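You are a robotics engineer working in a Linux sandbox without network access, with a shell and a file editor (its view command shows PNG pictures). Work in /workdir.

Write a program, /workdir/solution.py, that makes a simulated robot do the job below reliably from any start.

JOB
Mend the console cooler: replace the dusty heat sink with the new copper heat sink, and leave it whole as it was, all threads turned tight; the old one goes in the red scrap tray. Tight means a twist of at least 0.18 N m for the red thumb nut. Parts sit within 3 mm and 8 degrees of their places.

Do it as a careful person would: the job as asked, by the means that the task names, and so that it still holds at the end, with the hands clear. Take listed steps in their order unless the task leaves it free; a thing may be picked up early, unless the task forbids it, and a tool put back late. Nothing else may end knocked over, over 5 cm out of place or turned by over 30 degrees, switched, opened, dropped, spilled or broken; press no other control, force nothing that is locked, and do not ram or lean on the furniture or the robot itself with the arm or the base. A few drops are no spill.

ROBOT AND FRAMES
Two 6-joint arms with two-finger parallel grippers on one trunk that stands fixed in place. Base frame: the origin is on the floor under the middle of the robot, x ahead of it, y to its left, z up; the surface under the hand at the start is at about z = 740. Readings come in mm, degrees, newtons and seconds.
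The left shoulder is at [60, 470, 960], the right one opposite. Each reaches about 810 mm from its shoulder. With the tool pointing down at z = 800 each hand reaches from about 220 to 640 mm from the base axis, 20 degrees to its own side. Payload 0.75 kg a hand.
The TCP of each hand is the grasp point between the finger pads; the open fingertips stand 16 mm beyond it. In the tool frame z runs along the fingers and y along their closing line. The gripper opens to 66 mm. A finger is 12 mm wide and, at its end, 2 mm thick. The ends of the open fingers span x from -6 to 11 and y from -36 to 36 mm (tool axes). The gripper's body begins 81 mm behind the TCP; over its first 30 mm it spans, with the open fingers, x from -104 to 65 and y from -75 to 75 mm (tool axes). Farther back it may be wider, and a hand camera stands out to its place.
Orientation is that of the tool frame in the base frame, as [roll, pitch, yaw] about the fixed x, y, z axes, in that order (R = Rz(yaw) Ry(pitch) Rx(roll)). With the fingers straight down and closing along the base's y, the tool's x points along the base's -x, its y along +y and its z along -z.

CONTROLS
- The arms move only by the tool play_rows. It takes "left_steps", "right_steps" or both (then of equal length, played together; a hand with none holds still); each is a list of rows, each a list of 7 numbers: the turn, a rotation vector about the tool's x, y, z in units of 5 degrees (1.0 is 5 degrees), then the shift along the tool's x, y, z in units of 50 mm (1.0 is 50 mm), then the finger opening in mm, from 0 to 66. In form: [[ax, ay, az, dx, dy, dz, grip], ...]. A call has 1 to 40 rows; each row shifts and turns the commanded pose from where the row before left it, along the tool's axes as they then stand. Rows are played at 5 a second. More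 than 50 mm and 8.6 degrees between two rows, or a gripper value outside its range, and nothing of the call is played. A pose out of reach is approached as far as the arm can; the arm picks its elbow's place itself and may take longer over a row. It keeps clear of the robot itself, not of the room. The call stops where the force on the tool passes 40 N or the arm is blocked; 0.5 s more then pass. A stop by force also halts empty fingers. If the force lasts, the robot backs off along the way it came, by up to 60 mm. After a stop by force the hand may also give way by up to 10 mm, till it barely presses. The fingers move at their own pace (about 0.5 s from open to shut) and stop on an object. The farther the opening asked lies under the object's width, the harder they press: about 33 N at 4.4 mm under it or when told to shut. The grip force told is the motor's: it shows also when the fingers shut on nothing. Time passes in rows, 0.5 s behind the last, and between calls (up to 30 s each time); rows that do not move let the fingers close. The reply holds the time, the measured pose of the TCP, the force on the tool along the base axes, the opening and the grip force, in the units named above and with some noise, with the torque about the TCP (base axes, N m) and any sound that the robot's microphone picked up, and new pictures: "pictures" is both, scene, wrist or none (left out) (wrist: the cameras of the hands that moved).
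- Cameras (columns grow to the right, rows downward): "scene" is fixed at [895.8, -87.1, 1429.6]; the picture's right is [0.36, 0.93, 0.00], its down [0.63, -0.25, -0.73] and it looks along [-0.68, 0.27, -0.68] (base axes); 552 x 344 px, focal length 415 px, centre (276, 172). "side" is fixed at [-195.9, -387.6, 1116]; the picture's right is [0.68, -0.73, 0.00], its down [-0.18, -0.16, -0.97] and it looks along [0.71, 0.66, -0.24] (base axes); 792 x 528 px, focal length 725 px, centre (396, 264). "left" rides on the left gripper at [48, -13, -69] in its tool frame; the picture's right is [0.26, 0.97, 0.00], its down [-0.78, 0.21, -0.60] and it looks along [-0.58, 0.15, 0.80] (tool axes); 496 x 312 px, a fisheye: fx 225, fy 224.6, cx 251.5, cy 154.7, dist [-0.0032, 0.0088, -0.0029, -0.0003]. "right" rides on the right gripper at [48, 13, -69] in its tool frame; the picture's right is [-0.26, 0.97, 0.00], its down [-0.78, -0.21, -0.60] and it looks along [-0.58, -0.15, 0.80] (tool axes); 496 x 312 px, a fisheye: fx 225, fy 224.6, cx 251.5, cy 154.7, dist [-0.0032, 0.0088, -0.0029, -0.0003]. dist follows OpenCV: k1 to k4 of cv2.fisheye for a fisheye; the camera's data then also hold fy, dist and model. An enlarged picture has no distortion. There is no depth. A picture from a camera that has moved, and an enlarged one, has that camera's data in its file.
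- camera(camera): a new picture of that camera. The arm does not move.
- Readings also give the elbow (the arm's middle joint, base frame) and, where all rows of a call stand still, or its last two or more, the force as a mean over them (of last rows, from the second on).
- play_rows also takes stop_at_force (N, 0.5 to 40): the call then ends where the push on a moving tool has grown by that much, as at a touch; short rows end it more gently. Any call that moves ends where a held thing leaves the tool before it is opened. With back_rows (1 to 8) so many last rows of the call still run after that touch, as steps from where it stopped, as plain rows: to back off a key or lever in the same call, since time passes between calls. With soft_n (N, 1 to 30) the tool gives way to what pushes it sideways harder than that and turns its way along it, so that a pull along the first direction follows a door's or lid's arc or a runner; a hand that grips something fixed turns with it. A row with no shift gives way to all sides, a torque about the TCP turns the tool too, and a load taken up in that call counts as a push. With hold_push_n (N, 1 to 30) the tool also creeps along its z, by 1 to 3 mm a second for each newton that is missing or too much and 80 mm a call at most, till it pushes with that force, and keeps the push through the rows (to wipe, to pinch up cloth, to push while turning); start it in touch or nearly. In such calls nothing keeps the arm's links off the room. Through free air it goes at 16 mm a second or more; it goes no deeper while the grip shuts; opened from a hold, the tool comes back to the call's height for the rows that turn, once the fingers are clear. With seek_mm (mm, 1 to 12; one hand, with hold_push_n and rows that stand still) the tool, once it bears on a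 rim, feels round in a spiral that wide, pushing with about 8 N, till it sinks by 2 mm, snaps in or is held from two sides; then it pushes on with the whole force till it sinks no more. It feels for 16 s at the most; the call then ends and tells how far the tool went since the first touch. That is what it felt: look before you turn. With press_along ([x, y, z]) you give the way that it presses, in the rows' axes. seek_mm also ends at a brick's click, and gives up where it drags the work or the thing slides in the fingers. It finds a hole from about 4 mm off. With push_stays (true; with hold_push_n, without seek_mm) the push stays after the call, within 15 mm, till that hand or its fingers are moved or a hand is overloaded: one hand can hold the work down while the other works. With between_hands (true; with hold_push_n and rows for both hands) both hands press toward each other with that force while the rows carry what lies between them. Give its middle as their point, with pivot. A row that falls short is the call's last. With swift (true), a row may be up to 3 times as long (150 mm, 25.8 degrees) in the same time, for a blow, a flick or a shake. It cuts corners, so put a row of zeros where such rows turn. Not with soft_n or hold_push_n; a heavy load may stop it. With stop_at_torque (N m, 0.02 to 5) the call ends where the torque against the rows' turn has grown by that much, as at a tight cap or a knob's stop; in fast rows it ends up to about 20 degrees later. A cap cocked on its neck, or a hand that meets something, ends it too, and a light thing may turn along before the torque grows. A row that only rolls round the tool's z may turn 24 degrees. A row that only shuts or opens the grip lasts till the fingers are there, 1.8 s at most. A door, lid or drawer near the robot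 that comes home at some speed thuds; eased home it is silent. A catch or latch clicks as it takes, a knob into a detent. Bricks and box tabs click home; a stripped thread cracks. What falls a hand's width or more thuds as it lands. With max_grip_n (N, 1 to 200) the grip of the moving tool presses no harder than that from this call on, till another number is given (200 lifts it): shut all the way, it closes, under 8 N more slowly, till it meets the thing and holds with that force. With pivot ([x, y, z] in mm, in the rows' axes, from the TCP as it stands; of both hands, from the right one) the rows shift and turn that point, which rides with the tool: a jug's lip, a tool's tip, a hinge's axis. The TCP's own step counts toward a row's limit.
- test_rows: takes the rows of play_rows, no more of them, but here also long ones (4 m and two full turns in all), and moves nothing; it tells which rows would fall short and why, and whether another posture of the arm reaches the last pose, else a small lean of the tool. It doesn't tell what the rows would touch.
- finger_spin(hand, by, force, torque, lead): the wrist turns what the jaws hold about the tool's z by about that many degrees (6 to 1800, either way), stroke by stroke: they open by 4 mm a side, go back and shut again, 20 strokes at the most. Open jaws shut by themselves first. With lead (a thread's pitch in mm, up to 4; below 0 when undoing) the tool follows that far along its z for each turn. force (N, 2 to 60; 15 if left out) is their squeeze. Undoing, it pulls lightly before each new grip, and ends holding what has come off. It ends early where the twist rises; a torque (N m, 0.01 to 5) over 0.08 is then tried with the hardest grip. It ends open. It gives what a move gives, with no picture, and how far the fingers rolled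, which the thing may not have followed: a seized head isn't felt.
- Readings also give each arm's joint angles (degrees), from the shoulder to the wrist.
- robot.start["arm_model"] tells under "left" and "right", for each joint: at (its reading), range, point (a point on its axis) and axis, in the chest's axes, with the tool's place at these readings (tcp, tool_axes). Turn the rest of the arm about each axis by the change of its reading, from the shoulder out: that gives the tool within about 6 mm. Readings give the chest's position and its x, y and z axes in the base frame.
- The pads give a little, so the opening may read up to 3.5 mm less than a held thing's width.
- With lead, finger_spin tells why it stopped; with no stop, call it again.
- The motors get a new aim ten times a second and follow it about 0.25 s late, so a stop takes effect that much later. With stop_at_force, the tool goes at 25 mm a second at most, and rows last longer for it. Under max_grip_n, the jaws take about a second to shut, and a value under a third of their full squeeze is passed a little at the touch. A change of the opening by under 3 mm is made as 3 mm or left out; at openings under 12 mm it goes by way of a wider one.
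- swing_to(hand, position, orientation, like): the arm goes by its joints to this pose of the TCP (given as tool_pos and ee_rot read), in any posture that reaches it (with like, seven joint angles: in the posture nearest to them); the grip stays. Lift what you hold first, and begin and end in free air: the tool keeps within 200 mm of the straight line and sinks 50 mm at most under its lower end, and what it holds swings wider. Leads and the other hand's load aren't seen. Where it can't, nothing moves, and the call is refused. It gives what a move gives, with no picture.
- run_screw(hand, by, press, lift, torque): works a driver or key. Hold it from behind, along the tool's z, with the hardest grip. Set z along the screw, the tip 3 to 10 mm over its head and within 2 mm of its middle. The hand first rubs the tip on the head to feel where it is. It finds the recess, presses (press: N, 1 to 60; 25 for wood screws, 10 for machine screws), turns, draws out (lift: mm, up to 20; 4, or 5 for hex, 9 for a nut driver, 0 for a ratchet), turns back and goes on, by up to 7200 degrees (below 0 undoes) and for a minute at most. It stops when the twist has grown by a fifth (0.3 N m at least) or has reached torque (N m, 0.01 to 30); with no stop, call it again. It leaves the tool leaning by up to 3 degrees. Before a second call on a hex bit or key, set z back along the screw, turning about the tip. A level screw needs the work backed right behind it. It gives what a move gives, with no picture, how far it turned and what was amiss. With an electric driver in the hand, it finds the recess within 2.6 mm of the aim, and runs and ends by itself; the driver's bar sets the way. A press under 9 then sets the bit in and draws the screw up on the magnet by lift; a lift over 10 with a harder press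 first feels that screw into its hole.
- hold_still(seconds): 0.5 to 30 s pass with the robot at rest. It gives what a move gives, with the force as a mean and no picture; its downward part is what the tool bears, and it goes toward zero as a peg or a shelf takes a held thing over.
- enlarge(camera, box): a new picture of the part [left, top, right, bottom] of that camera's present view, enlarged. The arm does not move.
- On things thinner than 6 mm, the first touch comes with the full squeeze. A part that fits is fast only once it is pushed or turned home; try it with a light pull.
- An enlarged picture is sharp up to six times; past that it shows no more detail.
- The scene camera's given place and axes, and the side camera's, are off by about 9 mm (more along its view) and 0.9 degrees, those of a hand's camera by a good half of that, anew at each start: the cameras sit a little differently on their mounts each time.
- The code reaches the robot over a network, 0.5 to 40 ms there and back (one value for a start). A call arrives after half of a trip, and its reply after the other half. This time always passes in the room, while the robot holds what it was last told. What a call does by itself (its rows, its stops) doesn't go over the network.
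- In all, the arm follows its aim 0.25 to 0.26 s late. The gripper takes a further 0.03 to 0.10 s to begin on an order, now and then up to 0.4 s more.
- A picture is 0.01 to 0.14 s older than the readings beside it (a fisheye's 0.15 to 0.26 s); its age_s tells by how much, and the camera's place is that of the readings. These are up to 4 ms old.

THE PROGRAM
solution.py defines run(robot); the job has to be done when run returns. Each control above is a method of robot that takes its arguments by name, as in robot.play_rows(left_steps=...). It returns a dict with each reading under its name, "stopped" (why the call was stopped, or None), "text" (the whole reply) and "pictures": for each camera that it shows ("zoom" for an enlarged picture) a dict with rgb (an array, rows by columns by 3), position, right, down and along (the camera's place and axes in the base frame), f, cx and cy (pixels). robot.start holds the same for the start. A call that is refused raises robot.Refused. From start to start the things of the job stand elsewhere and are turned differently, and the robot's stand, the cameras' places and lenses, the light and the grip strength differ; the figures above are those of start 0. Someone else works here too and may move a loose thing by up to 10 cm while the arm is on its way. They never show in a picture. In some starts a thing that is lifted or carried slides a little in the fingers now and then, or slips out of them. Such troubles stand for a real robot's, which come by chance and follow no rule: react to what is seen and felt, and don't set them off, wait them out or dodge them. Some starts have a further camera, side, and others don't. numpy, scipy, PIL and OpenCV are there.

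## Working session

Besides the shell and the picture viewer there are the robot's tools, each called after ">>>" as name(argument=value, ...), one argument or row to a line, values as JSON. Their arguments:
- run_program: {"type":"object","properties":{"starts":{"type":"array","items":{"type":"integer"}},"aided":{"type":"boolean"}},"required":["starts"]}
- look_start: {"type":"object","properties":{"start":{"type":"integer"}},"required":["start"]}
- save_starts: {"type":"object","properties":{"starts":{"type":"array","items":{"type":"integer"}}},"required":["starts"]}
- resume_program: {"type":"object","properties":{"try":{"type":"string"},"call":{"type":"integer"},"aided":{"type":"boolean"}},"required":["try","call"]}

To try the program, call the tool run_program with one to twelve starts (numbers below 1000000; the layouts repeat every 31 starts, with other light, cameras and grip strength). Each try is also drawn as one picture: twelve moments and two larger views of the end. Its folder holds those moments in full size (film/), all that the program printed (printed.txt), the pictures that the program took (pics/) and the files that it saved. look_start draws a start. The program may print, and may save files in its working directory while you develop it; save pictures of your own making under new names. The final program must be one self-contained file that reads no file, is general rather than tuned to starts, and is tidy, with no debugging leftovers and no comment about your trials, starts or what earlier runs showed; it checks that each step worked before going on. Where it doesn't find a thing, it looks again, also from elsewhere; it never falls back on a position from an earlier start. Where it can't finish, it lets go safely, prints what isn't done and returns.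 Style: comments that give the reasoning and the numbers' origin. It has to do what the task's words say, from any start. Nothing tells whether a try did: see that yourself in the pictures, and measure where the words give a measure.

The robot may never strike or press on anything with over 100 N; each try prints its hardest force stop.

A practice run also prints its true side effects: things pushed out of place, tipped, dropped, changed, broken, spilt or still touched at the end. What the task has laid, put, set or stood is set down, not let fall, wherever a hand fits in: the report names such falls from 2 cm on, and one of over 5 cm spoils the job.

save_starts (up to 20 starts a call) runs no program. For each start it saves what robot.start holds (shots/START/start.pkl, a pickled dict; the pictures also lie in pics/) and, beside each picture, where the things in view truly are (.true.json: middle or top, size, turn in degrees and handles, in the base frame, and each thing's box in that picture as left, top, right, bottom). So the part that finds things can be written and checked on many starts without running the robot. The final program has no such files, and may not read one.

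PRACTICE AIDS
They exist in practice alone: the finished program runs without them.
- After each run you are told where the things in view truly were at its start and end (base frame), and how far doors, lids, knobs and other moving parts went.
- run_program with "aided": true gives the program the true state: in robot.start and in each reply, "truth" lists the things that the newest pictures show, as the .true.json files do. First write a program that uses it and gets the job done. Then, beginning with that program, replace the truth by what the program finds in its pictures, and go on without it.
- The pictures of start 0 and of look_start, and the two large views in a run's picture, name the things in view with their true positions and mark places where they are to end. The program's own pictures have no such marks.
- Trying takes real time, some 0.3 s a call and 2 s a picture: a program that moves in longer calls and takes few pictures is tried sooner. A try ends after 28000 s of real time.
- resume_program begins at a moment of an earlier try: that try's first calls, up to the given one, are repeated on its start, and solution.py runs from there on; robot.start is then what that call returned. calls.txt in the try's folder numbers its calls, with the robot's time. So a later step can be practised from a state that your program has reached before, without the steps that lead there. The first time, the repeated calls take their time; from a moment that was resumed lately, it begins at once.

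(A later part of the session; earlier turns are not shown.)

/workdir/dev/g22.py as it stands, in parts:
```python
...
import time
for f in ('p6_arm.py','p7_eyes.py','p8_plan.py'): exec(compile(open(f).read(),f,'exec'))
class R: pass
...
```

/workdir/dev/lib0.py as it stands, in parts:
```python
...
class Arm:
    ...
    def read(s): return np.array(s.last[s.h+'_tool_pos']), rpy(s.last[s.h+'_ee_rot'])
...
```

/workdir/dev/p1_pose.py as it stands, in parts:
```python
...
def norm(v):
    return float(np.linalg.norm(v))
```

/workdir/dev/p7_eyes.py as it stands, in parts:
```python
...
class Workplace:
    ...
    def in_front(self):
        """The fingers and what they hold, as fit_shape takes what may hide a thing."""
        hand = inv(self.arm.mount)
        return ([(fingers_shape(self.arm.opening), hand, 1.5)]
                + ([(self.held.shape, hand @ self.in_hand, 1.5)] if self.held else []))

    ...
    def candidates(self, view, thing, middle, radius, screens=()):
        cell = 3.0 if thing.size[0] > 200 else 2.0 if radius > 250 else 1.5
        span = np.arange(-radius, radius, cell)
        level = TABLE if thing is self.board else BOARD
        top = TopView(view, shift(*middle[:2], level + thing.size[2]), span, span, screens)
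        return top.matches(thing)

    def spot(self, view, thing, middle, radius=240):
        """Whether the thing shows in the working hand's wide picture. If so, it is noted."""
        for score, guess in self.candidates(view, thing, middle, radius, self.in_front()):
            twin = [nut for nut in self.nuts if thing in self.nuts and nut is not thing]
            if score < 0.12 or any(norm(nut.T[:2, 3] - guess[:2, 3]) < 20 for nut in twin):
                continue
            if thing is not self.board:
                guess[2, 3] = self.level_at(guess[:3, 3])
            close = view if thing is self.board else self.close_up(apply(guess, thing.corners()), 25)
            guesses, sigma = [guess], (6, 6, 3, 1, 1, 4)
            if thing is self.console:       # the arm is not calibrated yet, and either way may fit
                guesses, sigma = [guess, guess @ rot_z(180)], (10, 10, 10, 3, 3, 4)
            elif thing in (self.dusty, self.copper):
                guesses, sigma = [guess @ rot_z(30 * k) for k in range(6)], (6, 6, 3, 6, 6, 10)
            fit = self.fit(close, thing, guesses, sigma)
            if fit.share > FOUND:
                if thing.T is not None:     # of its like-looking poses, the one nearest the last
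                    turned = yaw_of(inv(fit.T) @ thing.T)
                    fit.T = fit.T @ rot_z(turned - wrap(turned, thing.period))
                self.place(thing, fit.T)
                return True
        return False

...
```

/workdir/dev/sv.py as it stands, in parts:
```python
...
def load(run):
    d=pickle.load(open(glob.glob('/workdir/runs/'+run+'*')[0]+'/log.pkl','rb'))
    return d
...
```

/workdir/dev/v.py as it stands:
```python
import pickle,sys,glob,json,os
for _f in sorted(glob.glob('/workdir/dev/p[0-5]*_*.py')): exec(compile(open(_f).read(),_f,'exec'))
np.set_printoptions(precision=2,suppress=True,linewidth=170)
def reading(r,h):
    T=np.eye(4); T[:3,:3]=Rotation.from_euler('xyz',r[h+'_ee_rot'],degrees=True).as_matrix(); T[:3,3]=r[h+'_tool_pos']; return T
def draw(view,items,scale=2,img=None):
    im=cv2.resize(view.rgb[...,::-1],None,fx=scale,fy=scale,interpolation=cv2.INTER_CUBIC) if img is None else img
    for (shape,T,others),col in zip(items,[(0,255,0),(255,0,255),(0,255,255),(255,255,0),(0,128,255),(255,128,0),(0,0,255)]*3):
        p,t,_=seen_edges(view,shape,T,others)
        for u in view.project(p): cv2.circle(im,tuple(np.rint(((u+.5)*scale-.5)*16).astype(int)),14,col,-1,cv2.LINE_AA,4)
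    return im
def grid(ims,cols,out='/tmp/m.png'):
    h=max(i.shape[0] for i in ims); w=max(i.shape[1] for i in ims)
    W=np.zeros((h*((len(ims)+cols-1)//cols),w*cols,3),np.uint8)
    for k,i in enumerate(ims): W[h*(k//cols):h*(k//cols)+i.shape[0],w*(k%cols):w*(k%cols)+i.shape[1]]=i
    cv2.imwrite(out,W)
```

```bash
cd /workdir/dev; cat p8_plan.py; cat x_dbg.py e9.py mk.sh
```

```text
# ---------------------------------------------------------------------------
# Planning: which arm, which grasp, and where a part is laid down
# ---------------------------------------------------------------------------

def grasp_of(thing, turn, lean):
    """The tool's pose in the thing's frame. It leans about the closing line, so the pads lie flat.

    The fingertips go down to 3 mm over a flat part's foot, and 10 mm down a heat sink, where the
    camera still clears the studs. A nut is held on the tool's axis, so that rolling spins it true;
    all else in the middle of the pads.
    """
    tips = max(3.0, thing.size[2] - 10 if thing.size[2] > 20 else 0) + 5 * abs(np.sin(np.radians(lean)))
    return (rot_z(turn) @ shift(z=tips) @ rot_y(180 + lean)
            @ shift(-0.5 if thing.period == 20 else -2.8, 0, -16))


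def opening_for(thing):
    return min(thing.size[1] + 14, OPEN)


class Planner(Workplace):
    def clearance(self, arm, T, thing):
        """The room round the open hand at that pose, the thing it is after left aside."""
        hand = hand_shape(opening_for(thing), arm.mount[:3, 3])
        room = apply(T, hand.corners)[:, 2].min() - TABLE
        for shape, place in self.fixtures + [(other.shape, other.T) for other in self.things
                                             if other is not thing and other.T is not None]:
            points = np.vstack([shape.edges_from((1000, 0, 0))[0][::2], shape.corners])
            room = min(room, hand.distance(apply(inv(T) @ place, points)),
                       shape.distance(apply(inv(place) @ T, hand.corners)))
        return room

    def can_hold(self, arm, thing, place, grasp, room=2.0, spare=4.0):
        """Whether the arm can hold the thing at that place, and lift it clear of it."""
        T = place @ grasp
        lift = 15 + (thing.entry if self.in_console(place) else 0)
        return (arm.reaches(T, spare) and arm.reaches(raised(T, lift), spare)
                and self.clearance(arm, T, thing) >= room)

    def in_console(self, place):
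        return (np.abs(apply(inv(self.console.T), place[:3, 3])[:2]) < (108, 88)).all()

    def grasps(self, thing, places, room):
        """(arm, grasp, place) that suit any of the places: upright ones and the working arm first."""
        turns = range(0, 360, 30 if thing in self.nuts else 180)
        choices = sorted(((abs(lean) + (0 if arm is self.arm else 6 if arm.calibrated else 14),
                           k, turn, lean) for k, arm in enumerate(self.arms) for turn in turns
                          for lean in range(-45, 46, 3)))
        for _, group in itertools.groupby(choices, key=lambda choice: choice[0]):
            options = [(self.arms[k], grasp_of(thing, turn, lean), place)
                       for _, k, turn, lean in group for place in places]
            options = [o for o in options if o[0].reaches(o[2] @ o[1])]
            options.sort(key=lambda o: abs(joints(o[0].side, o[2] @ o[1])[5]))
            yield from (o for o in options if self.can_hold(o[0], thing, o[2], o[1], room))

    def seats(self, thing):
        """Its poses in the console. The new sink may go either way round, a nut any way."""
        turns = range(0, 360, 30) if thing in self.nuts else (0, 180) if thing is self.copper else (0,)
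        return [self.console.T @ thing.seat @ rot_z(turn) for turn in turns]

    def tray_places(self):
        """Poses on the tray's floor: in the middle, or drawn 14 mm towards a side or corner."""
        return [self.tray.T @ pose((x, y, 4), (0, 0, turn)) for x, y, step in
                [(0, 0, 15)] + [(x, y, 90) for x in (-14, 14) for y in (-14, 14)]
                for turn in range(0, 360, step)]

    def free_spots(self, thing):
        """Poses on bare ground with room for the thing and the fingers, the handiest first."""
        free, to_board = self.bare.astype(np.uint8), inv(self.board.T)
        for other in self.things[1:]:
            for place in (other.T, other.spot):
                if other is not thing and place is not None:
                    size = other.size[:2] + (6, 6 if other in (self.console, self.tray) else 24)
                    corners = apply(to_board @ place, [(*c, 0) for c in rect(0, 0, *size)])[:, :2]
                    cv2.fillConvexPoly(free, np.int32((corners - (self.xs[0], self.ys[0])) / 2), 0)
        near = (self.console.T if thing.spot is None else thing.spot)[:2, 3]
        spots = []
        for turn in range(0, 180, 15):
            fits = []
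            for margin in ((8, 24), (28, 44)):      # just enough, and with room to spare
                cells = apply(rot_z(turn), [(*c, 0) for c in rect(0, 0, *(thing.size[:2] + margin) / 2)])
                kernel = cv2.fillConvexPoly(np.zeros((91, 91), np.uint8), np.int32(cells[:, :2] + 45.5), 1)
                fits.append(cv2.erode(free, kernel, borderType=cv2.BORDER_CONSTANT, borderValue=0))
            for row, column in 4 * np.argwhere(fits[0][::4, ::4]):
                point = apply(self.board.T, (self.xs[column], self.ys[row], 0))
                cost = norm(point[:2] - near) + (0 if fits[1][row, column] else 200)
                spots.append((cost, turn, *point[:2], self.level_at(point)))
        for _, turn, *point in sorted(spots):
            for half in (0, 180):
                yield pose(point, (0, 0, yaw_of(self.board.T) + turn + half))

    def parking(self, arm, thing, grasp, room):
        """Free spots where the arm can lay the thing down, with no roll near its stops."""
        for spot in self.free_spots(thing):
            if (arm.reaches(spot @ grasp, 25) and abs(joints(arm.side, spot @ grasp)[5]) < 150
                    and self.can_hold(arm, thing, spot, grasp, room)):
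                yield spot

    def plan(self, thing, goals):
        """(arm, grasp, place, whether that is a goal) for the next move of the thing.

        With no goals, the place is a free spot. If no one grasp suits both where the thing lies
        and a goal, it is a free spot from which another grasp does.
        """
        for room in (2.0, -2.0):
            holds = []
            for arm, grasp, _ in self.grasps(thing, [thing.T], room):
                holds.append((arm, grasp))
                if goals is None:
                    for spot in self.parking(arm, thing, grasp, room):
                        return arm, grasp, spot, True
                    continue
                for goal in sorted(goals, key=lambda goal: abs(joints(arm.side, goal @ grasp)[5])
                                   + 5 * norm(goal[:3, 3] - goals[0][:3, 3])):
                    if self.can_hold(arm, thing, goal, grasp, room):
                        return arm, grasp, goal, True
            onward = list(itertools.islice(self.grasps(thing, goals or [], room), 4))
            for arm, grasp in holds[:2] if onward else []:
                for spot in self.parking(arm, thing, grasp, room):
                    if any(self.can_hold(other, thing, spot, regrasp, room + 4, 12)
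                           for other, regrasp, _ in onward):
                        return arm, grasp, spot, False
        raise Trouble(f'there is no way to move the {thing.name}')

# ---- development only: logging round the real classes ----
import pickle, time, traceback
np.set_printoptions(precision=2, suppress=True, linewidth=170)
LOG=[]; TRUTH={}; PICS=[]; FITS=[]; NOW=[0]
class Spy:
    def __init__(s,robot): s.r=robot; s.start=robot.start; s.Refused=robot.Refused; s.n=0; s.keep(robot.start)
    def keep(s,out):
        NOW[0]=out.get('time',NOW[0])
        if out.get('truth'): TRUTH['now']=out['truth']
    def __getattr__(s,n):
        f=getattr(s.r,n)
        def g(**k):
            out=f(**k); s.keep(out); s.n+=1
            LOG.append(dict(call=n,args=k,out={a:b for a,b in out.items() if a!='pictures'}))
            if out.get('pictures'): PICS.append((len(LOG),list(out['pictures'].values())[0]))
            extra=[l for l in out.get('text','').split('\n') if l and not l.startswith(('left_','right_','chest','time','left joints','right joints')) and n not in('enlarge','camera')]
            if extra or out.get('stopped'): say('   TEXT',out.get('stopped'),extra)
            return out
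        return g
TXT=[]
def say(*a): TXT.append(' '.join(map(str,('%4d %5.0f'%(len(LOG),NOW[0]),)+a)))
_fs=fit_shape
def fit_shape(view,shape,guess,frame,sigma,others=()):
    f=_fs(view,shape,guess,frame,sigma,others); f.dbg=(view,shape,f.T.copy(),others); RECENT.append(f); del RECENT[:-9]; return f
RECENT=[]
def note_fit(name,f,W):
    view,shape,T,others=f.dbg
    px=view.project(seen_edges(view,shape,T,others)[0]) if f.count else np.zeros((0,2))
    k=[i for i,(n,p) in enumerate(PICS) if p['rgb'] is view.raw][-1]
    FITS.append(dict(pic=k,name=name,share=f.share,px=px.astype(np.float32),T=T,pose=getattr(view,'pose',None),mount=W.arm.mount,opening=W.arm.opening)); return k
_vi=View.__init__
def _init(s,p): _vi(s,p); s.raw=p['rgb']
View.__init__=_init
_fit=Workplace.fit
def fit_(W,view,thing,guesses,sigma):
    f=_fit(W,view,thing,guesses,sigma); k=note_fit(thing.name,f,W)
    say('  fit p%d'%k,thing.name,'%.2f'%f.share,f.count,'moved',six(inv(guesses[0])@f.T).round(1)); return f
Workplace.fit=fit_
_cand=Workplace.candidates
def cand_(W,view,thing,*a):
    c=_cand(W,view,thing,*a); say('  cand p%d'%(len(PICS)-1),thing.name,[('%.2f'%s,int(T[0,3]),int(T[1,3])) for s,T in c]); return c
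Workplace.candidates=cand_
_cal=Workplace.calibrate
def cal_(W):
    try: _cal(W)
    finally: say('calibrated',W.arm.side,W.arm.zeros,W.arm.mount[:3,3],'console',W.console.T[:3,3],'%.1f'%yaw_of(W.console.T))
Workplace.calibrate=cal_
_sh=Workplace.see_held
def sh_(W,view):
    before=W.in_hand
    try: _sh(W,view)
    finally:
        f=max(RECENT[-3:] if W.held in (W.dusty,W.copper) else RECENT[-1:],key=lambda f:f.share); k=note_fit('held',f,W)
        say('  held p%d'%k,W.held.name,'%.2f'%f.share,f.count,'moved',six(inv(before)@W.in_hand).round(1))
Workplace.see_held=sh_
_low=Job.lower
def low_(W,T,hs):
    n=len(LOG); o=_low(W,T,hs); a=W.arm; rows=[]
    for l,h in zip(LOG[n:],hs):
        r=l['out']; R=shift(*r[a.side+'_tool_pos']); R[:3,:3]=Rotation.from_euler('xyz',r[a.side+'_ee_rot'],degrees=True).as_matrix()
        d=forward(a.side,joints(a.side,R)+a.zeros)[:3,3]-T[:3,3]; rows.append('%g:%.1f(%.1f,%.1f)%.0f'%(h,d[2],d[0],d[1],r[a.side+'_force'][2]))
    say('  lower',None if o is None else '%.1f'%o,' '.join(rows)); return o
Job.lower=low_
_plan=Planner.plan
def plan_(W,t,g):
    o=_plan(W,t,g); say('  plan',t.name,o[0].side,'lean %.0f'%(180-tilt_of(o[1])),o[2][:3,3].round(),'%.0f'%yaw_of(o[2]),o[3]); return o
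Planner.plan=plan_
_sn=Job.see_nut
def sn_(W,n):
    r=_sn(W,n); say('  rise %.1f'%r); return r
Job.see_nut=sn_
def dump(W):
    open('log.txt','w').write('\n'.join(TXT)+'\n')
    for n,p in PICS: p['rgb']=cv2.imencode('.jpg',np.asarray(p['rgb']),[1,97,cv2.IMWRITE_JPEG_SAMPLING_FACTOR,cv2.IMWRITE_JPEG_SAMPLING_FACTOR_444])[1]
    pickle.dump(dict(log=LOG,pics=PICS,fits=FITS,bare=W.bare,things={t.name:t.T for t in W.things}),open('log.pkl','wb'))
def state(W): return dict(things=[(t.T,t.seated,t.spot) for t in W.things],arms=[(a.zeros,a.mount,a.lag,a.aim,a.grip,a.calibrated) for a in W.arms],arm=W.arms.index(W.arm),bare=W.bare,leaflet=W.leaflet)
def run(robot):
    robot=Spy(robot); W=Job(robot); t0=time.process_time(); S={}
    try:
        for name,step in W.steps():
            if W.arm: S[name]=(len(LOG),pickle.loads(pickle.dumps(state(W))))
            say('STEP',name); step()
        W.go_home(W.arm); print('done')
    except Exception: print(name); print(traceback.format_exc()[-500:]); say(traceback.format_exc())
    finally: dump(W); pickle.dump(S,open('states.pkl','wb')); print('cpu',time.process_time()-t0)
#!/bin/bash
# mk.sh files... : concatenates the solution's pieces and the extra files
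cd /workdir/dev; cat $(LC_ALL=C ls p[0-9]*_*.py) "$@" > ../solution.py; python3 -m py_compile ../solution.py && wc -l ../solution.py
```

```bash
cd /workdir/dev; cat p9_job.py
```

```text
# ---------------------------------------------------------------------------
# The job
# ---------------------------------------------------------------------------

CARRY = BOARD + 122         # a carried part's foot passes over the nuts on their studs
GRIP = 20                   # N: firm for parts of a few hundred grams, and harmless to the fins
END_ROLL = 166              # a stroke on a nut runs from one such roll to the other
TIGHT = 0.28                # N m: 0.18 are asked for; the wrist's friction blurs that by 0.1


class Job(Planner):

    # --- feeling the way down ---

    def lower(self, T, heights):
        """Goes down through the heights over the pose. Where it bears, it tells how high it is.

        Each stage starts from the measured pose, which keeps the hand on its line. Bearing on
        something, the hand stays over its aim and the force grows by about 3 N a millimetre.
        """
        arm = self.arm
        for height in heights:
            step = np.clip(norm(raised(T, height)[:3, 3] - arm.tool[:3, 3]) / 2, 1.5, 4)
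            done = arm.move(raised(T, height), step=step, free=False)
            self.check_held()
            over = arm.tool[2, 3] - T[2, 3]
            if not done or over - height + (arm.push - 3) / 3 > 4:
                arm.relax()
                return over
        return None

    def check_held(self):
        """Raises Lost if the fingers no longer hold the part."""
        thing = self.held
        if thing and abs(self.arm.opening + 0.7 - thing.size[1]) > 2.5:
            thing.T, self.held = self.arm.tool @ self.in_hand, None
            raise Lost(thing)

    def go(self, *poses, **options):
        try:
            super().go(*poses, **options)
        finally:
            self.check_held()

    def look_in_hand(self, with_console):
        view = self.arm.picture((100, 0, 400, 300))
        self.check_held()
        self.see_held(view)
        if with_console:
            self.see_console(view)

    # --- picking up and putting down ---

    def take(self, thing, grasp):
        arm = self.arm
        arm.grip = OPEN
        self.travel(thing.T @ shift(z=50) @ grasp, CARRY + 19)
        for height, spread in ((50, 6.0), (18, 2.0)):
            if height < 50:
                arm.grip = opening_for(thing)
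                self.go(thing.T @ shift(z=height) @ grasp, step=10)
            if not thing.seated:
                self.see(thing, spread)
            elif height < 50:
                self.look_at_console()
            if not self.can_hold(arm, thing, thing.T, grasp, -2, 0):
                raise Trouble(f'the {thing.name} cannot be gripped as planned')
        for height in (10, 5):
            self.go(thing.T @ shift(z=height) @ grasp, step=4)
        if self.lower(thing.T @ grasp, (2, 0)) is not None:
            raise Lost(thing)
        arm.set_grip(0, max_grip_n=GRIP)
        self.held, self.in_hand = thing, inv(grasp)
        self.check_held()
        seated, thing.seated = self.in_console(thing.T), False
        start = arm.tool
        for height in [3, 7] + list(range(15, int(thing.entry) + 15, 15)) * seated:
            self.go(raised(start, height), step=2 if height < 10 else 4, free=False)
        self.go(raised(start, thing.entry * seated + 20), step=6, free=False)
        self.look_in_hand(seated)

    def carry(self, place, height):
        T = raised(place @ inv(self.in_hand), height)
        self.travel(T, CARRY + T[2, 3] - height - place[2, 3])

    def release(self):
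        arm, thing = self.arm, self.held
        thing.T, self.held = arm.tool @ self.in_hand, None
        arm.set_grip(opening_for(thing))
        self.go(raised(arm.tool, 25), step=6)

    def lay(self, thing, place):
        """Sets the held thing down on the ground or in the tray."""
        in_tray = inv(self.tray.T) @ place
        if norm(in_tray[:2, 3]) < 40:
            self.carry(place, 70)
            self.see(self.tray, 6.0)
            place = self.tray.T @ in_tray
        self.carry(place, 35) if norm(in_tray[:2, 3]) >= 40 else self.go(
            raised(place @ inv(self.in_hand), 35), step=10)
        T = place @ inv(self.in_hand)
        self.go(raised(T, 20), step=6)
        over = self.lower(T, (14, 9, 6, *range(4, -11, -2)))
        if over is None or over > 7:
            raise Trouble(f'the {thing.name} did not land where the ground should be')
        self.release()

    def seat(self, thing, place):
        """Puts the held part into the console.

        Part and console are measured in one picture, so most errors of the hand cancel. Chamfers
        and pointed pins take up 1.5 mm. If the part still bears on a rim, it is lifted and tried
        again, later a little to each side.
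        """
        in_console, rest = inv(self.console.T) @ place, THREAD * (thing in self.nuts)
        self.carry(place, thing.entry + 14)
        for aside in ((0, 0), (0, 0), (1.2, 0), (-1.2, 0), (0, 1.2), (0, -1.2)):
            self.look_in_hand(True)
            place = self.console.T @ shift(*aside) @ in_console
            T = place @ inv(self.in_hand)
            if not self.can_hold(self.arm, thing, place, inv(self.in_hand), -2, 0):
                break
            for height in (9, 6, 4, 3.5, 3, 3, 3):
                self.go(raised(T, thing.entry + height), step=3)
                miss = apply(self.arm.tool @ self.in_hand, thing.marks) - apply(place, thing.marks)
                if height <= 4 and np.abs(miss[:, :2]).max() < 0.6:
                    break
            entering = thing.entry + np.arange(1, -8, -2)
            over = self.lower(T, [*entering[entering > rest + 4], *np.arange(entering[-1] - 6, rest + 4, -6),
                                  *(rest + np.arange(3, -8, -2))])
            if over is not None and abs(over - rest) < 2.5:
                self.release()
                return
            self.go(raised(T, thing.entry + 12), step=4, free=False)
        raise Trouble(f'the {thing.name} will not go into its place')

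    def check_seated(self, thing, place):
        """Whether the part lies in its seat; its pose is noted either way."""
        in_console = inv(self.console.T) @ place @ shift(z=THREAD * (thing in self.nuts))
        view = self.look_at_console()
        seat = self.console.T @ in_console
        fit = self.fit(view, thing, [seat], (2, 2, 2, 2, 2, 8 if thing in self.nuts else 2))
        if fit.share < FOUND:
            raise Lost(thing)
        off = six(inv(seat) @ fit.T)
        thing.seated = norm(off[:2]) < 2.2 and abs(off[2]) < 2.2 and norm(off[3:]) < 4
        thing.T = seat if thing.seated else fit.T
        return thing.seated

    def transfer(self, thing, goals=None):
        """Brings the thing to one of the poses that goals() lists, or else to a free spot."""
        for _ in range(8):
            try:
                arm, grasp, place, last = self.plan(thing, goals and goals())
                if arm is not self.arm:     # its calibration shifts what is noted: plan anew
                    self.use(arm)
                    continue
                self.take(thing, grasp)
                if self.in_console(place):
                    place = min(goals(), key=lambda goal: norm(six(inv(place) @ goal)))
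                    self.seat(thing, place)
                    last = self.check_seated(thing, place)
                else:
                    self.lay(thing, place)
                if last:
                    return
            except Trouble as trouble:
                self.recover(trouble)
        raise Trouble(f'the {thing.name} could not be put where it belongs')

    def recover(self, trouble):
        print('Trying again:', trouble)
        raise trouble

    # --- the thumb nuts ---

    def spin_pose(self, arm, nut, roll):
        """The grasp for turning a nut. At the end of its reach the hand leans a little; the round
        nut then rolls between the pads as in a universal joint."""
        head = apply(nut.T, (0, 0, 9))
        for lean in range(13):
            T = leaned(nut.T @ grasp_of(nut, 0, 0) @ shift(0.5), head, SHOULDER[arm.side], lean)
            if all(arm.reaches(raised(arm.rolled(T, 0), height), 2) for height in (0, 25)):
                return arm.rolled(T, roll), lean
        return None, np.inf

    def see_nut(self, nut):
        """How far the nut stands over its seat."""
        view = self.look_at_console()
        seat = self.console.T @ nut.seat
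        fit = self.fit(view, nut, [nut.T], (0.4, 0.4, 1.5, 0.5, 0.5, 8))
        if fit.share < FOUND - 0.1:
            raise Lost(nut)
        rise = (inv(seat) @ fit.T)[2, 3]
        nut.T = seat @ shift(z=np.clip(rise, 0, THREAD))
        return rise

    def come_to(self, nut, roll):
        self.use(min(self.arms, key=lambda arm: self.spin_pose(arm, nut, 0)[1]
                     + (0 if arm.calibrated else 4) + 0.5 * (arm is not self.arm)))
        T, _ = self.spin_pose(self.arm, nut, roll)
        if T is None:
            raise Trouble(f'the {nut.name} is out of reach')
        self.arm.grip = opening_for(nut)
        self.travel(raised(T, 25), CARRY + 19)
        self.see_nut(nut)
        for height in (14, 7, 3):
            self.go(raised(self.spin_pose(self.arm, nut, roll)[0], height), step=4)

    def stroke(self, nut, sense, force, **options):
        """One turn of the wrist on the nut: sense 1 does it up. The hand is centred anew for each
        stroke, since a nut that is held off the axis creeps out of the pads."""
        arm = self.arm
        for _ in range(4):
            T, _ = self.spin_pose(arm, nut, -sense * END_ROLL)
            off = (inv(T) @ arm.tool)[:3, 3]
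            if norm(off[:2]) < 0.7 and abs(off[2]) < 1.0:
                break
            self.go(T, step=4)
        arm.set_grip(0, max_grip_n=force)
        if abs(arm.opening + 0.7 - nut.size[1]) > 2.5:
            raise Lost(nut)
        whole = arm.roll_to(sense * END_ROLL, **options)
        arm.set_grip(opening_for(nut) - 3)
        return whole

    def undo(self, nut):
        self.come_to(nut, END_ROLL)
        for count in range(1, 12):
            self.stroke(nut, -1, 25 if count == 1 else 12)
            self.arm.roll_to(END_ROLL)
            if self.see_nut(nut) > THREAD - 1.2 and count >= 6:
                nut.T = self.console.T @ nut.seat @ shift(z=THREAD)
                self.go(raised(self.arm.tool, 20), step=6)
                return
        raise Trouble(f'the {nut.name} does not come off')

    def tighten(self, nut):
        self.come_to(nut, -END_ROLL)
        for _ in range(12):
            whole = self.stroke(nut, 1, 15, stop_at_torque=TIGHT)
            self.arm.roll_to(-END_ROLL)
            if self.see_nut(nut) < 1.2 and not whole:
                self.go(raised(self.arm.tool, 20), step=6)
                return
        raise Trouble(f'the {nut.name} does not get tight')

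    # --- the whole job ---

    def keep_spots(self):
        """The largest parts choose first, lest the small ones break up the room."""
        for part in (self.collar, self.dusty, self.bar, self.fan, *self.nuts):
            part.spot = next(self.parking(self.arm, part, grasp_of(part, 0, 0), 2.0), None)

    def steps(self):
        yield 'look the workplace over', lambda: (self.survey(), self.keep_spots())
        for nut in self.nuts:
            yield f'undo the {nut.name}', lambda: self.undo(nut)
            yield f'take off the {nut.name}', lambda: self.transfer(nut)
        for part in (self.bar, self.fan, self.collar):
            yield f'take off the {part.name}', lambda: self.transfer(part)
        yield 'put the dusty heat sink in the tray', lambda: self.transfer(self.dusty, self.tray_places)
        for part in (self.copper, self.collar, self.fan, self.bar):
            yield f'fit the {part.name}', lambda: self.transfer(part, lambda: self.seats(part))
        for nut in self.nuts:
            yield f'put on the {nut.name}', lambda: self.transfer(nut, lambda: self.seats(nut))
            yield f'tighten the {nut.name}', lambda: self.tighten(nut)
```

```bash
cd /workdir/dev; python3 - <<'E'
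import re
s=open('p7_eyes.py').read()
s=s.replace('''        for score, guess in self.candidates(view, thing, middle, radius, self.in_front()):
            twin = [nut for nut in self.nuts if thing in self.nuts and nut is not thing]
            if score < 0.12 or any(norm(nut.T[:2, 3] - guess[:2, 3]) < 20 for nut in twin):
''','''        for score, guess in self.candidates(view, thing, middle, radius, self.in_front()):
            twin = [nut for nut in self.nuts if thing in self.nuts and nut is not thing]
            if score < 0.05 or any(norm(nut.T[:2, 3] - guess[:2, 3]) < 20 for nut in twin):
''')
open('p7_eyes.py','w').write(s)
E
./mk.sh x_dbg.py e9.py; cat sv.py
```

```text
1658 ../solution.py
"sv.py run cols size pics... : the logged pictures with their fits"
from v import *
def load(run):
    d=pickle.load(open(glob.glob('/workdir/runs/'+run+'*')[0]+'/log.pkl','rb'))
    return d
def pic(d,k):
    p=dict(d['pics'][k][1]); p['rgb']=cv2.imdecode(p['rgb'],1); return p
def render(d,k,size,fits=True):
    p=pic(d,k); im=np.clip((p['rgb'][...,::-1]/245.)**.7*255,0,255).astype(np.uint8); sc=size/im.shape[1]
    im=cv2.resize(im,None,fx=sc,fy=sc,interpolation=cv2.INTER_AREA if sc<1 else cv2.INTER_CUBIC); txt='p%d c%d'%(k,d['pics'][k][0])
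    for f,col in zip([f for f in d['fits'] if f['pic']==k and fits],[(0,255,0),(255,0,255),(0,255,255),(255,255,0)]*3):
        for u in f['px'][::2]: cv2.circle(im,tuple(np.rint(((u+.5)*sc-.5)*16).astype(int)),11,col,-1,cv2.LINE_AA,4)
        txt+=' %s %.2f'%(f['name'].split()[0][:4]+f['name'].split()[-1][:3],f['share'])
    cv2.putText(im,txt,(4,14),0,.45,(0,255,255),1,cv2.LINE_AA); return im
if __name__=='__main__':
    d=load(sys.argv[1])
    grid([render(d,int(k.rstrip('n')),int(sys.argv[3]),k[-1]!='n') for k in sys.argv[4:]],int(sys.argv[2]))
```

>>> run_program(
  starts=[0],
  aided=true,
)

```text
start 0: the program ran to its end; ended at 228 s after 142 calls; force stops 0; side effects: console nut0 is still touched; picture: runs/017_start0/film.png
truly, at the start (base frame, mm): open games console middle [369.0, 101.0, 801.0], turned -86.0 degrees; copper heat sink middle [449.0, -75.0, 768.0], turned -17.0 degrees; blue air collar middle [374.0, 102.0, 813.0], turned -86.0 degrees; processor fan middle [374.0, 102.0, 822.0], turned -86.0 degrees; clamp bar middle [374.0, 102.0, 834.0], turned -86.0 degrees; red thumb nut middle [371.0, 149.0, 846.0], turned -86.0 degrees; red thumb nut middle [377.0, 54.0, 846.0], turned -86.0 degrees; dusty heat sink middle [374.0, 102.0, 787.0], turned -86.0 degrees; scrap tray top [416.0, 305.0, 756.0], turned -91.0 degrees; beige job board middle [356.0, 62.0, 746.0], turned -91.0 degrees; console cooler leaflet middle [635.0, 13.0, 873.0], turned -102.0 degrees; red scrap tray middle [416.0, 305.0, 766.0], turned -91.0 degrees
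truly, at the end (base frame, mm): open games console middle [369.0, 102.0, 801.0], turned -86.0 degrees; copper heat sink middle [449.0, -75.0, 768.0], turned -17.0 degrees; blue air collar middle [374.0, 102.0, 813.0], turned -86.0 degrees; processor fan middle [374.0, 102.0, 822.0], turned -86.0 degrees; clamp bar middle [374.0, 102.0, 834.0], turned -86.0 degrees; red thumb nut middle [370.0, 150.0, 852.0], turned -14.0 degrees; red thumb nut middle [377.0, 54.0, 846.0], turned -86.0 degrees; dusty heat sink middle [374.0, 102.0, 787.0], turned -86.0 degrees; scrap tray top [416.0, 305.0, 756.0], turned -91.0 degrees; beige job board middle [356.0, 62.0, 746.0], turned -91.0 degrees; red scrap tray middle [416.0, 305.0, 766.0], turned -91.0 degrees; console cooler leaflet middle [635.0, 13.0, 873.0], turned -102.0 degrees
take off the first thumb nut
>
    yield f'take off the {nut.name}', lambda: self.transfer(nut)
                                              ~~~~~~~~~~~~~^^^^^
  File "solution.py", line 1463, in transfer
    self.take(thing, grasp)
    ~~~~~~~~~^^^^^^^^^^^^^^
  File "solution.py", line 1382, in take
    for height in [3, 7] + list(range(15, int(thing.entry) + 15, 15)) * seated:
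                           ~~~~~~~~~~~~~~~~~~~~~~~~~~~~~~~~~~~~~~~~~~~^~~~~~~~
TypeError: can't multiply sequence by non-int of type 'numpy.bool'

cpu 31.153369274
```

```bash
cd /workdir; cat runs/017_start0/log.txt | cut -c1-200
```

```text
   0     0 STEP look the workplace over
   4     7   cand p0 console [('0.20', 374, 91), ('0.09', 344, -332), ('0.08', 344, 445)]
   8    13   cand p1 console [('0.07', 374, 106), ('0.04', 488, 37), ('0.03', 491, 169)]
  10    15   fit p2 console 0.73 1173 moved [   2.4   -1.8   13.8    3.2   -2.8 -178.8]
  27    44 calibrated left [ 0.79 -0.12  0.23 -3.34 -0.37  1.55] [ 45.12  -4.18 -56.3 ] console [373.61  97.35 752.  ] -86.1
  30    49   cand p9 job board [('0.34', 357, 57), ('0.31', 600, 120), ('0.24', 630, -80)]
  30    49   fit p9 job board 0.85 131 moved [ 1.3  1.1 -2.4  0.2  0.3 -0.4]
  33    56   cand p10 scrap tray [('0.36', 414, 301), ('0.05', 498, 301), ('0.04', 412, 219)]
  35    58   fit p11 scrap tray 0.85 162 moved [ 2.   0.9  1.4  0.5  1.  -1.1]
  35    58   cand p11 copper heat sink [('0.07', 195, 573), ('0.07', 361, 312), ('0.07', 415, 342)]
  37    60   fit p12 copper heat sink 0.16 1024 moved [-20.4   2.4   9.9  -1.4   6.4   0.3]
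  39    63   fit p13 copper heat sink 0.16 989 moved [ 2.4 11.8 -1.1 -0.2  2.4 -1.3]
  41    67   fit p14 copper heat sink 0.19 948 moved [-2.4  5.4 -9.2 -3.3 -1.5 -1.2]
  44    73   cand p15 copper heat sink [('0.09', 485, -82), ('0.07', 771, 13), ('0.05', 465, 293)]
  46    75   fit p16 copper heat sink 0.50 989 moved [ 21.2 -10.2  -0.5  -1.   10.9  -0.1]
  48    78   fit p17 copper heat sink 0.44 1024 moved [ 26.7   2.   13.1 -46.1   2.8 159.1]
  50    81   fit p18 copper heat sink 0.13 983 moved [-20.1   7.5  -0.9   3.8  18.9  -0. ]
  53    87   cand p19 copper heat sink [('0.20', 444, -80), ('0.12', 404, -66), ('0.10', 485, -92)]
  55    89   fit p20 copper heat sink 0.94 970 moved [ 0.8 -2.5 -1.8  0.  -0.1 89.6]
  58    94 STEP undo the first thumb nut
  61   105   fit p22 console 0.91 567 moved [-0.4 -0.6 -0.1 -0.   0.   0. ]
  61   105   fit p22 first thumb nut 0.62 196 moved [ 0.1 -0.2 -2.1  0.  -0.1 -0. ]
  61   105   rise -2.1
  71   120   fit p23 console 0.86 419 moved [ 0.   0.1 -0.2  0.  -0.  -0.1]
  71   120   fit p23 first thumb nut 0.60 194 moved [ 0.2 -0.3 -0.6 -0.1 -0.2 -0. ]
  71   120   rise -0.6
  79   132   fit p24 console 0.84 414 moved [ 0.4  0.  -0.  -0.   0.   0.1]
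  79   132   fit p24 first thumb nut 0.59 196 moved [ 0.2 -0.2  0.3 -0.1 -0.1 -0. ]
  79   132   rise 0.3
  89   146   fit p25 console 0.84 475 moved [-0.2  0.3  0.2  0.  -0.1 -0.1]
  89   146   fit p25 first thumb nut 0.62 195 moved [ 0.3 -0.4  0.8 -0.3  0.1  0. ]
  89   146   rise 1.1
  96   158   fit p26 console 0.81 416 moved [-0.2 -0.3 -0.1 -0.   0.2 -0. ]
  96   158   fit p26 first thumb nut 0.48 196 moved [-0.3 -0.7  1.5  0.2 -0.  -0. ]
  96   158   rise 2.6
 103   170   fit p27 console 0.86 467 moved [ 0.1  0.1 -0.1  0.  -0.1  0. ]
 103   170   fit p27 first thumb nut 0.59 196 moved [ 0.2 -0.1  0.5 -0.   0.1 -0. ]
 103   170   rise 3.1
 113   185   fit p28 console 0.82 428 moved [-0.   0.1  0.   0.   0.  -0. ]
 113   185   fit p28 first thumb nut 0.53 196 moved [-0.3 -0.4  1.3  0.2 -0.1 -0. ]
 113   185   rise 4.4
 123   199   fit p29 console 0.84 462 moved [-0.6 -0.5 -0.2 -0.1  0.1  0.3]
 123   199   fit p29 first thumb nut 0.63 198 moved [-0.2 -0.2 -0.  -0.   0.1 -0. ]
 123   199   rise 4.3
 132   212   fit p30 console 0.85 431 moved [ 0.1 -0.1  0.2  0.  -0.1 -0. ]
 132   212   fit p30 first thumb nut 0.62 195 moved [ 0.4 -0.4  0.3 -0.1 -0.1  0. ]
 132   212   rise 4.7
 133   214 STEP take off the first thumb nut
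 133   214   plan first thumb nut left lean 0 [619. 359. 740.] 179 True
 137   223   fit p31 console 0.88 677 moved [ 0.   0.8 -0.  -0.   0.1  0.1]
 141   227   lower None 2:2.6(0.1,-0.9)2 0:-0.4(-0.0,0.2)3
 142   228 Traceback (most recent call last):
  File "solution.py", line 1655, in run
    say('STEP',name); step()
                      ~~~~^^
  File "solution.py", line 1564, in <lambda>
    yield f'take off the {nut.name}', lambda: self.transfer(nut)
                                              ~~~~~~~~~~~~~^^^^^
  File "solution.py", line 1463, in transfer
    self.take(thing, grasp)
    ~~~~~~~~~^^^^^^^^^^^^^^
  File "solution.py", line 1382, in take
    for height in [3, 7] + list(range(15, int(thing.entry) + 15, 15)) * seated:
                           ~~~~~~~~~~~~~~~~~~~~~~~~~~~~~~~~~~~~~~~~~~~^~~~~~~~
TypeError: can't multiply sequence by non-int of type 'numpy.bool'
```

```bash
cd /workdir; grep calibrated runs/015*/log.txt; cd dev; python3 sv.py 017 3 520 3 22 23 26 29 31
```

```text
grep: runs/015*/log.txt: No such file or directory
```

View /tmp/m.png

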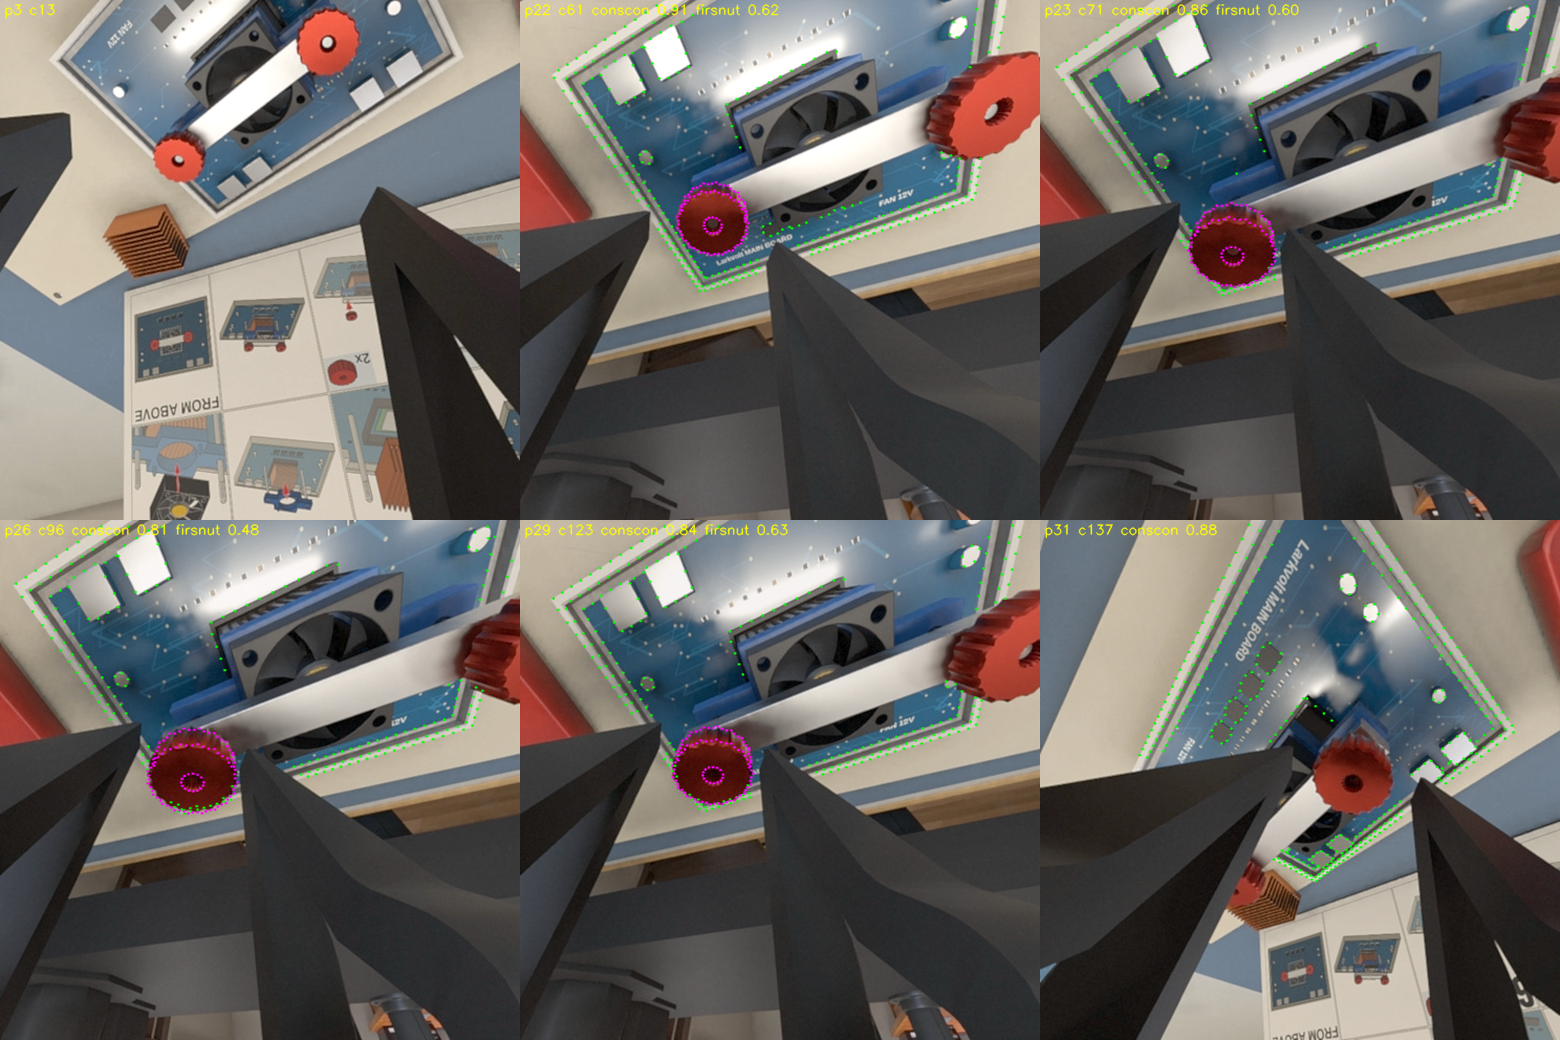

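```bash
cd /workdir; python3 - <<'E'
import json,glob
for s in (0,1):
    f=sorted(glob.glob(f'shots/{s}/**/*scene*.true.json',recursive=True))[0]
    for t in json.load(open(f)) if isinstance(json.load(open(f)),list) else json.load(open(f))['things']: print(t)
    break
E
cat dev/v.py; grep -h calibrated runs/015*/printed.txt; head -30 runs/015_start0/printed.txt
```

```text
{'name': 'open games console', 'centre': [369.0, 101.0, 801.0], 'size': [216.0, 166.0, 98.0], 'yaw': -86.0, 'tilt': 0, 'foot_top_z': [752.0, 850.0], 'box': [204, 181, 333, 278]}
{'name': 'copper heat sink', 'centre': [449.0, -75.0, 768.0], 'size': [54.0, 54.0, 32.0], 'yaw': -17.0, 'tilt': 0, 'foot_top_z': [752.0, 784.0], 'box': [174, 265, 208, 302]}
{'name': 'blue air collar', 'centre': [374.0, 102.0, 813.0], 'size': [115.0, 54.0, 20.0], 'yaw': -86.0, 'tilt': 0, 'foot_top_z': [803.0, 823.0], 'box': [239, 200, 296, 228]}
{'name': 'processor fan', 'centre': [374.0, 102.0, 822.0], 'size': [50.0, 50.0, 15.0], 'yaw': -86.0, 'tilt': 0, 'foot_top_z': [815.0, 830.0], 'box': [251, 194, 285, 224]}
{'name': 'clamp bar', 'centre': [374.0, 102.0, 834.0], 'size': [118.0, 16.0, 9.0], 'yaw': -86.0, 'tilt': 0, 'foot_top_z': [830.0, 839.0], 'box': [238, 194, 296, 218]}
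{'name': 'red thumb nut', 'centre': [371.0, 149.0, 846.0], 'size': [28.0, 28.0, 15.0], 'yaw': -86.0, 'tilt': 0, 'foot_top_z': [839.0, 854.0], 'box': [283, 185, 297, 198]}
{'name': 'red thumb nut', 'centre': [377.0, 54.0, 846.0], 'size': [28.0, 28.0, 15.0], 'yaw': -86.0, 'tilt': 0, 'foot_top_z': [839.0, 854.0], 'box': [237, 200, 252, 214]}
{'name': 'dusty heat sink', 'centre': [374.0, 102.0, 787.0], 'size': [54.0, 54.0, 32.0], 'yaw': -86.0, 'tilt': 0, 'foot_top_z': [771.0, 803.0], 'box': [253, 211, 286, 238]}
{'name': 'scrap tray', 'top': [416.0, 305.0, 756.0], 'size': [94.0, 94.0], 'yaw': -91.0}
{'name': 'beige job board', 'centre': [356.0, 62.0, 746.0], 'size': [620.0, 240.0, 12.0], 'yaw': -91.0, 'tilt': 0, 'foot_top_z': [740.0, 752.0], 'box': [89, 161, 407, 335]}
{'name': 'console cooler leaflet', 'centre': [635.0, 13.0, 873.0], 'size': [420.0, 193.0, 265.0], 'yaw': -102.0, 'tilt': 0, 'foot_top_z': [740.0, 1005.0], 'box': [108, 290, 462, 344]}
{'name': 'red scrap tray', 'centre': [416.0, 305.0, 766.0], 'size': [100.0, 100.0, 28.0], 'yaw': -91.0, 'tilt': 0, 'foot_top_z': [752.0, 780.0], 'box': [334, 188, 398, 240]}
import pickle,sys,glob,json,os
for _f in sorted(glob.glob('/workdir/dev/p[0-5]*_*.py')): exec(compile(open(_f).read(),_f,'exec'))
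np.set_printoptions(precision=2,suppress=True,linewidth=170)
def reading(r,h):
    T=np.eye(4); T[:3,:3]=Rotation.from_euler('xyz',r[h+'_ee_rot'],degrees=True).as_matrix(); T[:3,3]=r[h+'_tool_pos']; return T
def draw(view,items,scale=2,img=None):
    im=cv2.resize(view.rgb[...,::-1],None,fx=scale,fy=scale,interpolation=cv2.INTER_CUBIC) if img is None else img
    for (shape,T,others),col in zip(items,[(0,255,0),(255,0,255),(0,255,255),(255,255,0),(0,128,255),(255,128,0),(0,0,255)]*3):
        p,t,_=seen_edges(view,shape,T,others)
        for u in view.project(p): cv2.circle(im,tuple(np.rint(((u+.5)*scale-.5)*16).astype(int)),14,col,-1,cv2.LINE_AA,4)
    return im
def grid(ims,cols,out='/tmp/m.png'):
    h=max(i.shape[0] for i in ims); w=max(i.shape[1] for i in ims)
    W=np.zeros((h*((len(ims)+cols-1)//cols),w*cols,3),np.uint8)
    for k,i in enumerate(ims): W[h*(k//cols):h*(k//cols)+i.shape[0],w*(k%cols):w*(k%cols)+i.shape[1]]=i
    cv2.imwrite(out,W)
  27    42 calibrated left [ 0.78 -0.14  0.24 -3.35 -0.39  1.62] [ 45.07  -4.29 -56.3 ] console [373.47  97.36 752.  ] -86.1
  26    41 calibrated right [ 0.78  0.32 -0.23 -2.67  2.62 -3.75] [ 47.73  10.37 -64.9 ] console [ 354.46 -133.9   752.  ] -133.3
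   1     2    TEXT None ["left joints allow a turn about the tool's z of: [170.0, -170.0]"]
   2     5    TEXT None ["right joints allow a turn about the tool's z of: [170.0, -170.0]"]
   3     6    TEXT None ["right joints allow a turn about the tool's z of: [170.0, -170.0]"]
   4     6   cand p0 console [('0.21', 371, 100), ('0.10', 344, -332), ('0.08', 344, 445)]
   5     8    TEXT None ["right joints allow a turn about the tool's z of: [170.0, -170.0]"]
   6    11    TEXT None ["left joints allow a turn about the tool's z of: [170.0, -170.0]"]
   8    12   cand p1 console [('0.10', 374, 106), ('0.05', 491, 43), ('0.04', 554, 217)]
  10    13   fit p2 console 0.73 1187 moved [   2.4   -1.5   13.6    3.2   -2.8 -178.8]
  11    15    TEXT None ["left joints allow a turn about the tool's z of: [170.0, -170.0]"]
  16    22    TEXT None ["left joints allow a turn about the tool's z of: [70.0, -270.0]"]
  19    29    TEXT None ["left joints allow a turn about the tool's z of: [230.0, -110.0]"]
  22    34    TEXT None ["left joints allow a turn about the tool's z of: [320.0, -20.0]"]
  25    41    TEXT None ["left joints allow a turn about the tool's z of: [150.0, -190.0]"]
  27    42 calibrated left [ 0.78 -0.14  0.24 -3.35 -0.39  1.62] [ 45.07  -4.29 -56.3 ] console [373.47  97.36 752.  ] -86.1
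  28    47    TEXT None ["left joints allow a turn about the tool's z of: [230.0, -110.0]"]
  30    48   cand p9 job board [('0.33', 357, 57), ('0.26', 600, 123), ('0.22', 630, -86)]
  30    48   fit p9 job board 0.85 132 moved [ 1.7  1.2 -2.3  0.   0.4 -0.6]
  31    54    TEXT None ["left joints allow a turn about the tool's z of: [190.0, -150.0]"]
  33    55   cand p10 scrap tray [('0.39', 413, 302), ('0.06', 497, 302), ('0.06', 339, 159)]
  35    56   fit p11 scrap tray 0.85 162 moved [ 3.1  0.1  0.5  0.5  0.9 -1.2]
  35    56   cand p11 copper heat sink [('0.11', 395, 231), ('0.09', 195, 573), ('0.09', 411, 351)]
  37    58   fit p12 copper heat sink 0.21 997 moved [  6.4   3.6   0.1   7.3 -11.   -0.5]
  38    64    TEXT None ["left joints allow a turn about the tool's z of: [240.0, -100.0]"]
  40    66   cand p13 copper heat sink [('0.18', 442, -79), ('0.11', 204, 50), ('0.11', 483, -94)]
  42    68   fit p14 copper heat sink 0.92 1023 moved [ 0.9 -5.4 -2.4 -0.4 -0.3 85.7]
  43    72    TEXT None ["left joints allow a turn about the tool's z of: [230.0, -110.0]"]
  45    73 job board [356.3   59.09 740.  ] -91.3 0.0
  45    73 console [373.47  97.36 752.  ] -86.1 0.0
  45    73 scrap tray [416.34 302.36 752.49] -1.2 1.0
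  45    73 copper heat sink [448.18 -80.15 749.61] 163.5 0.4
```

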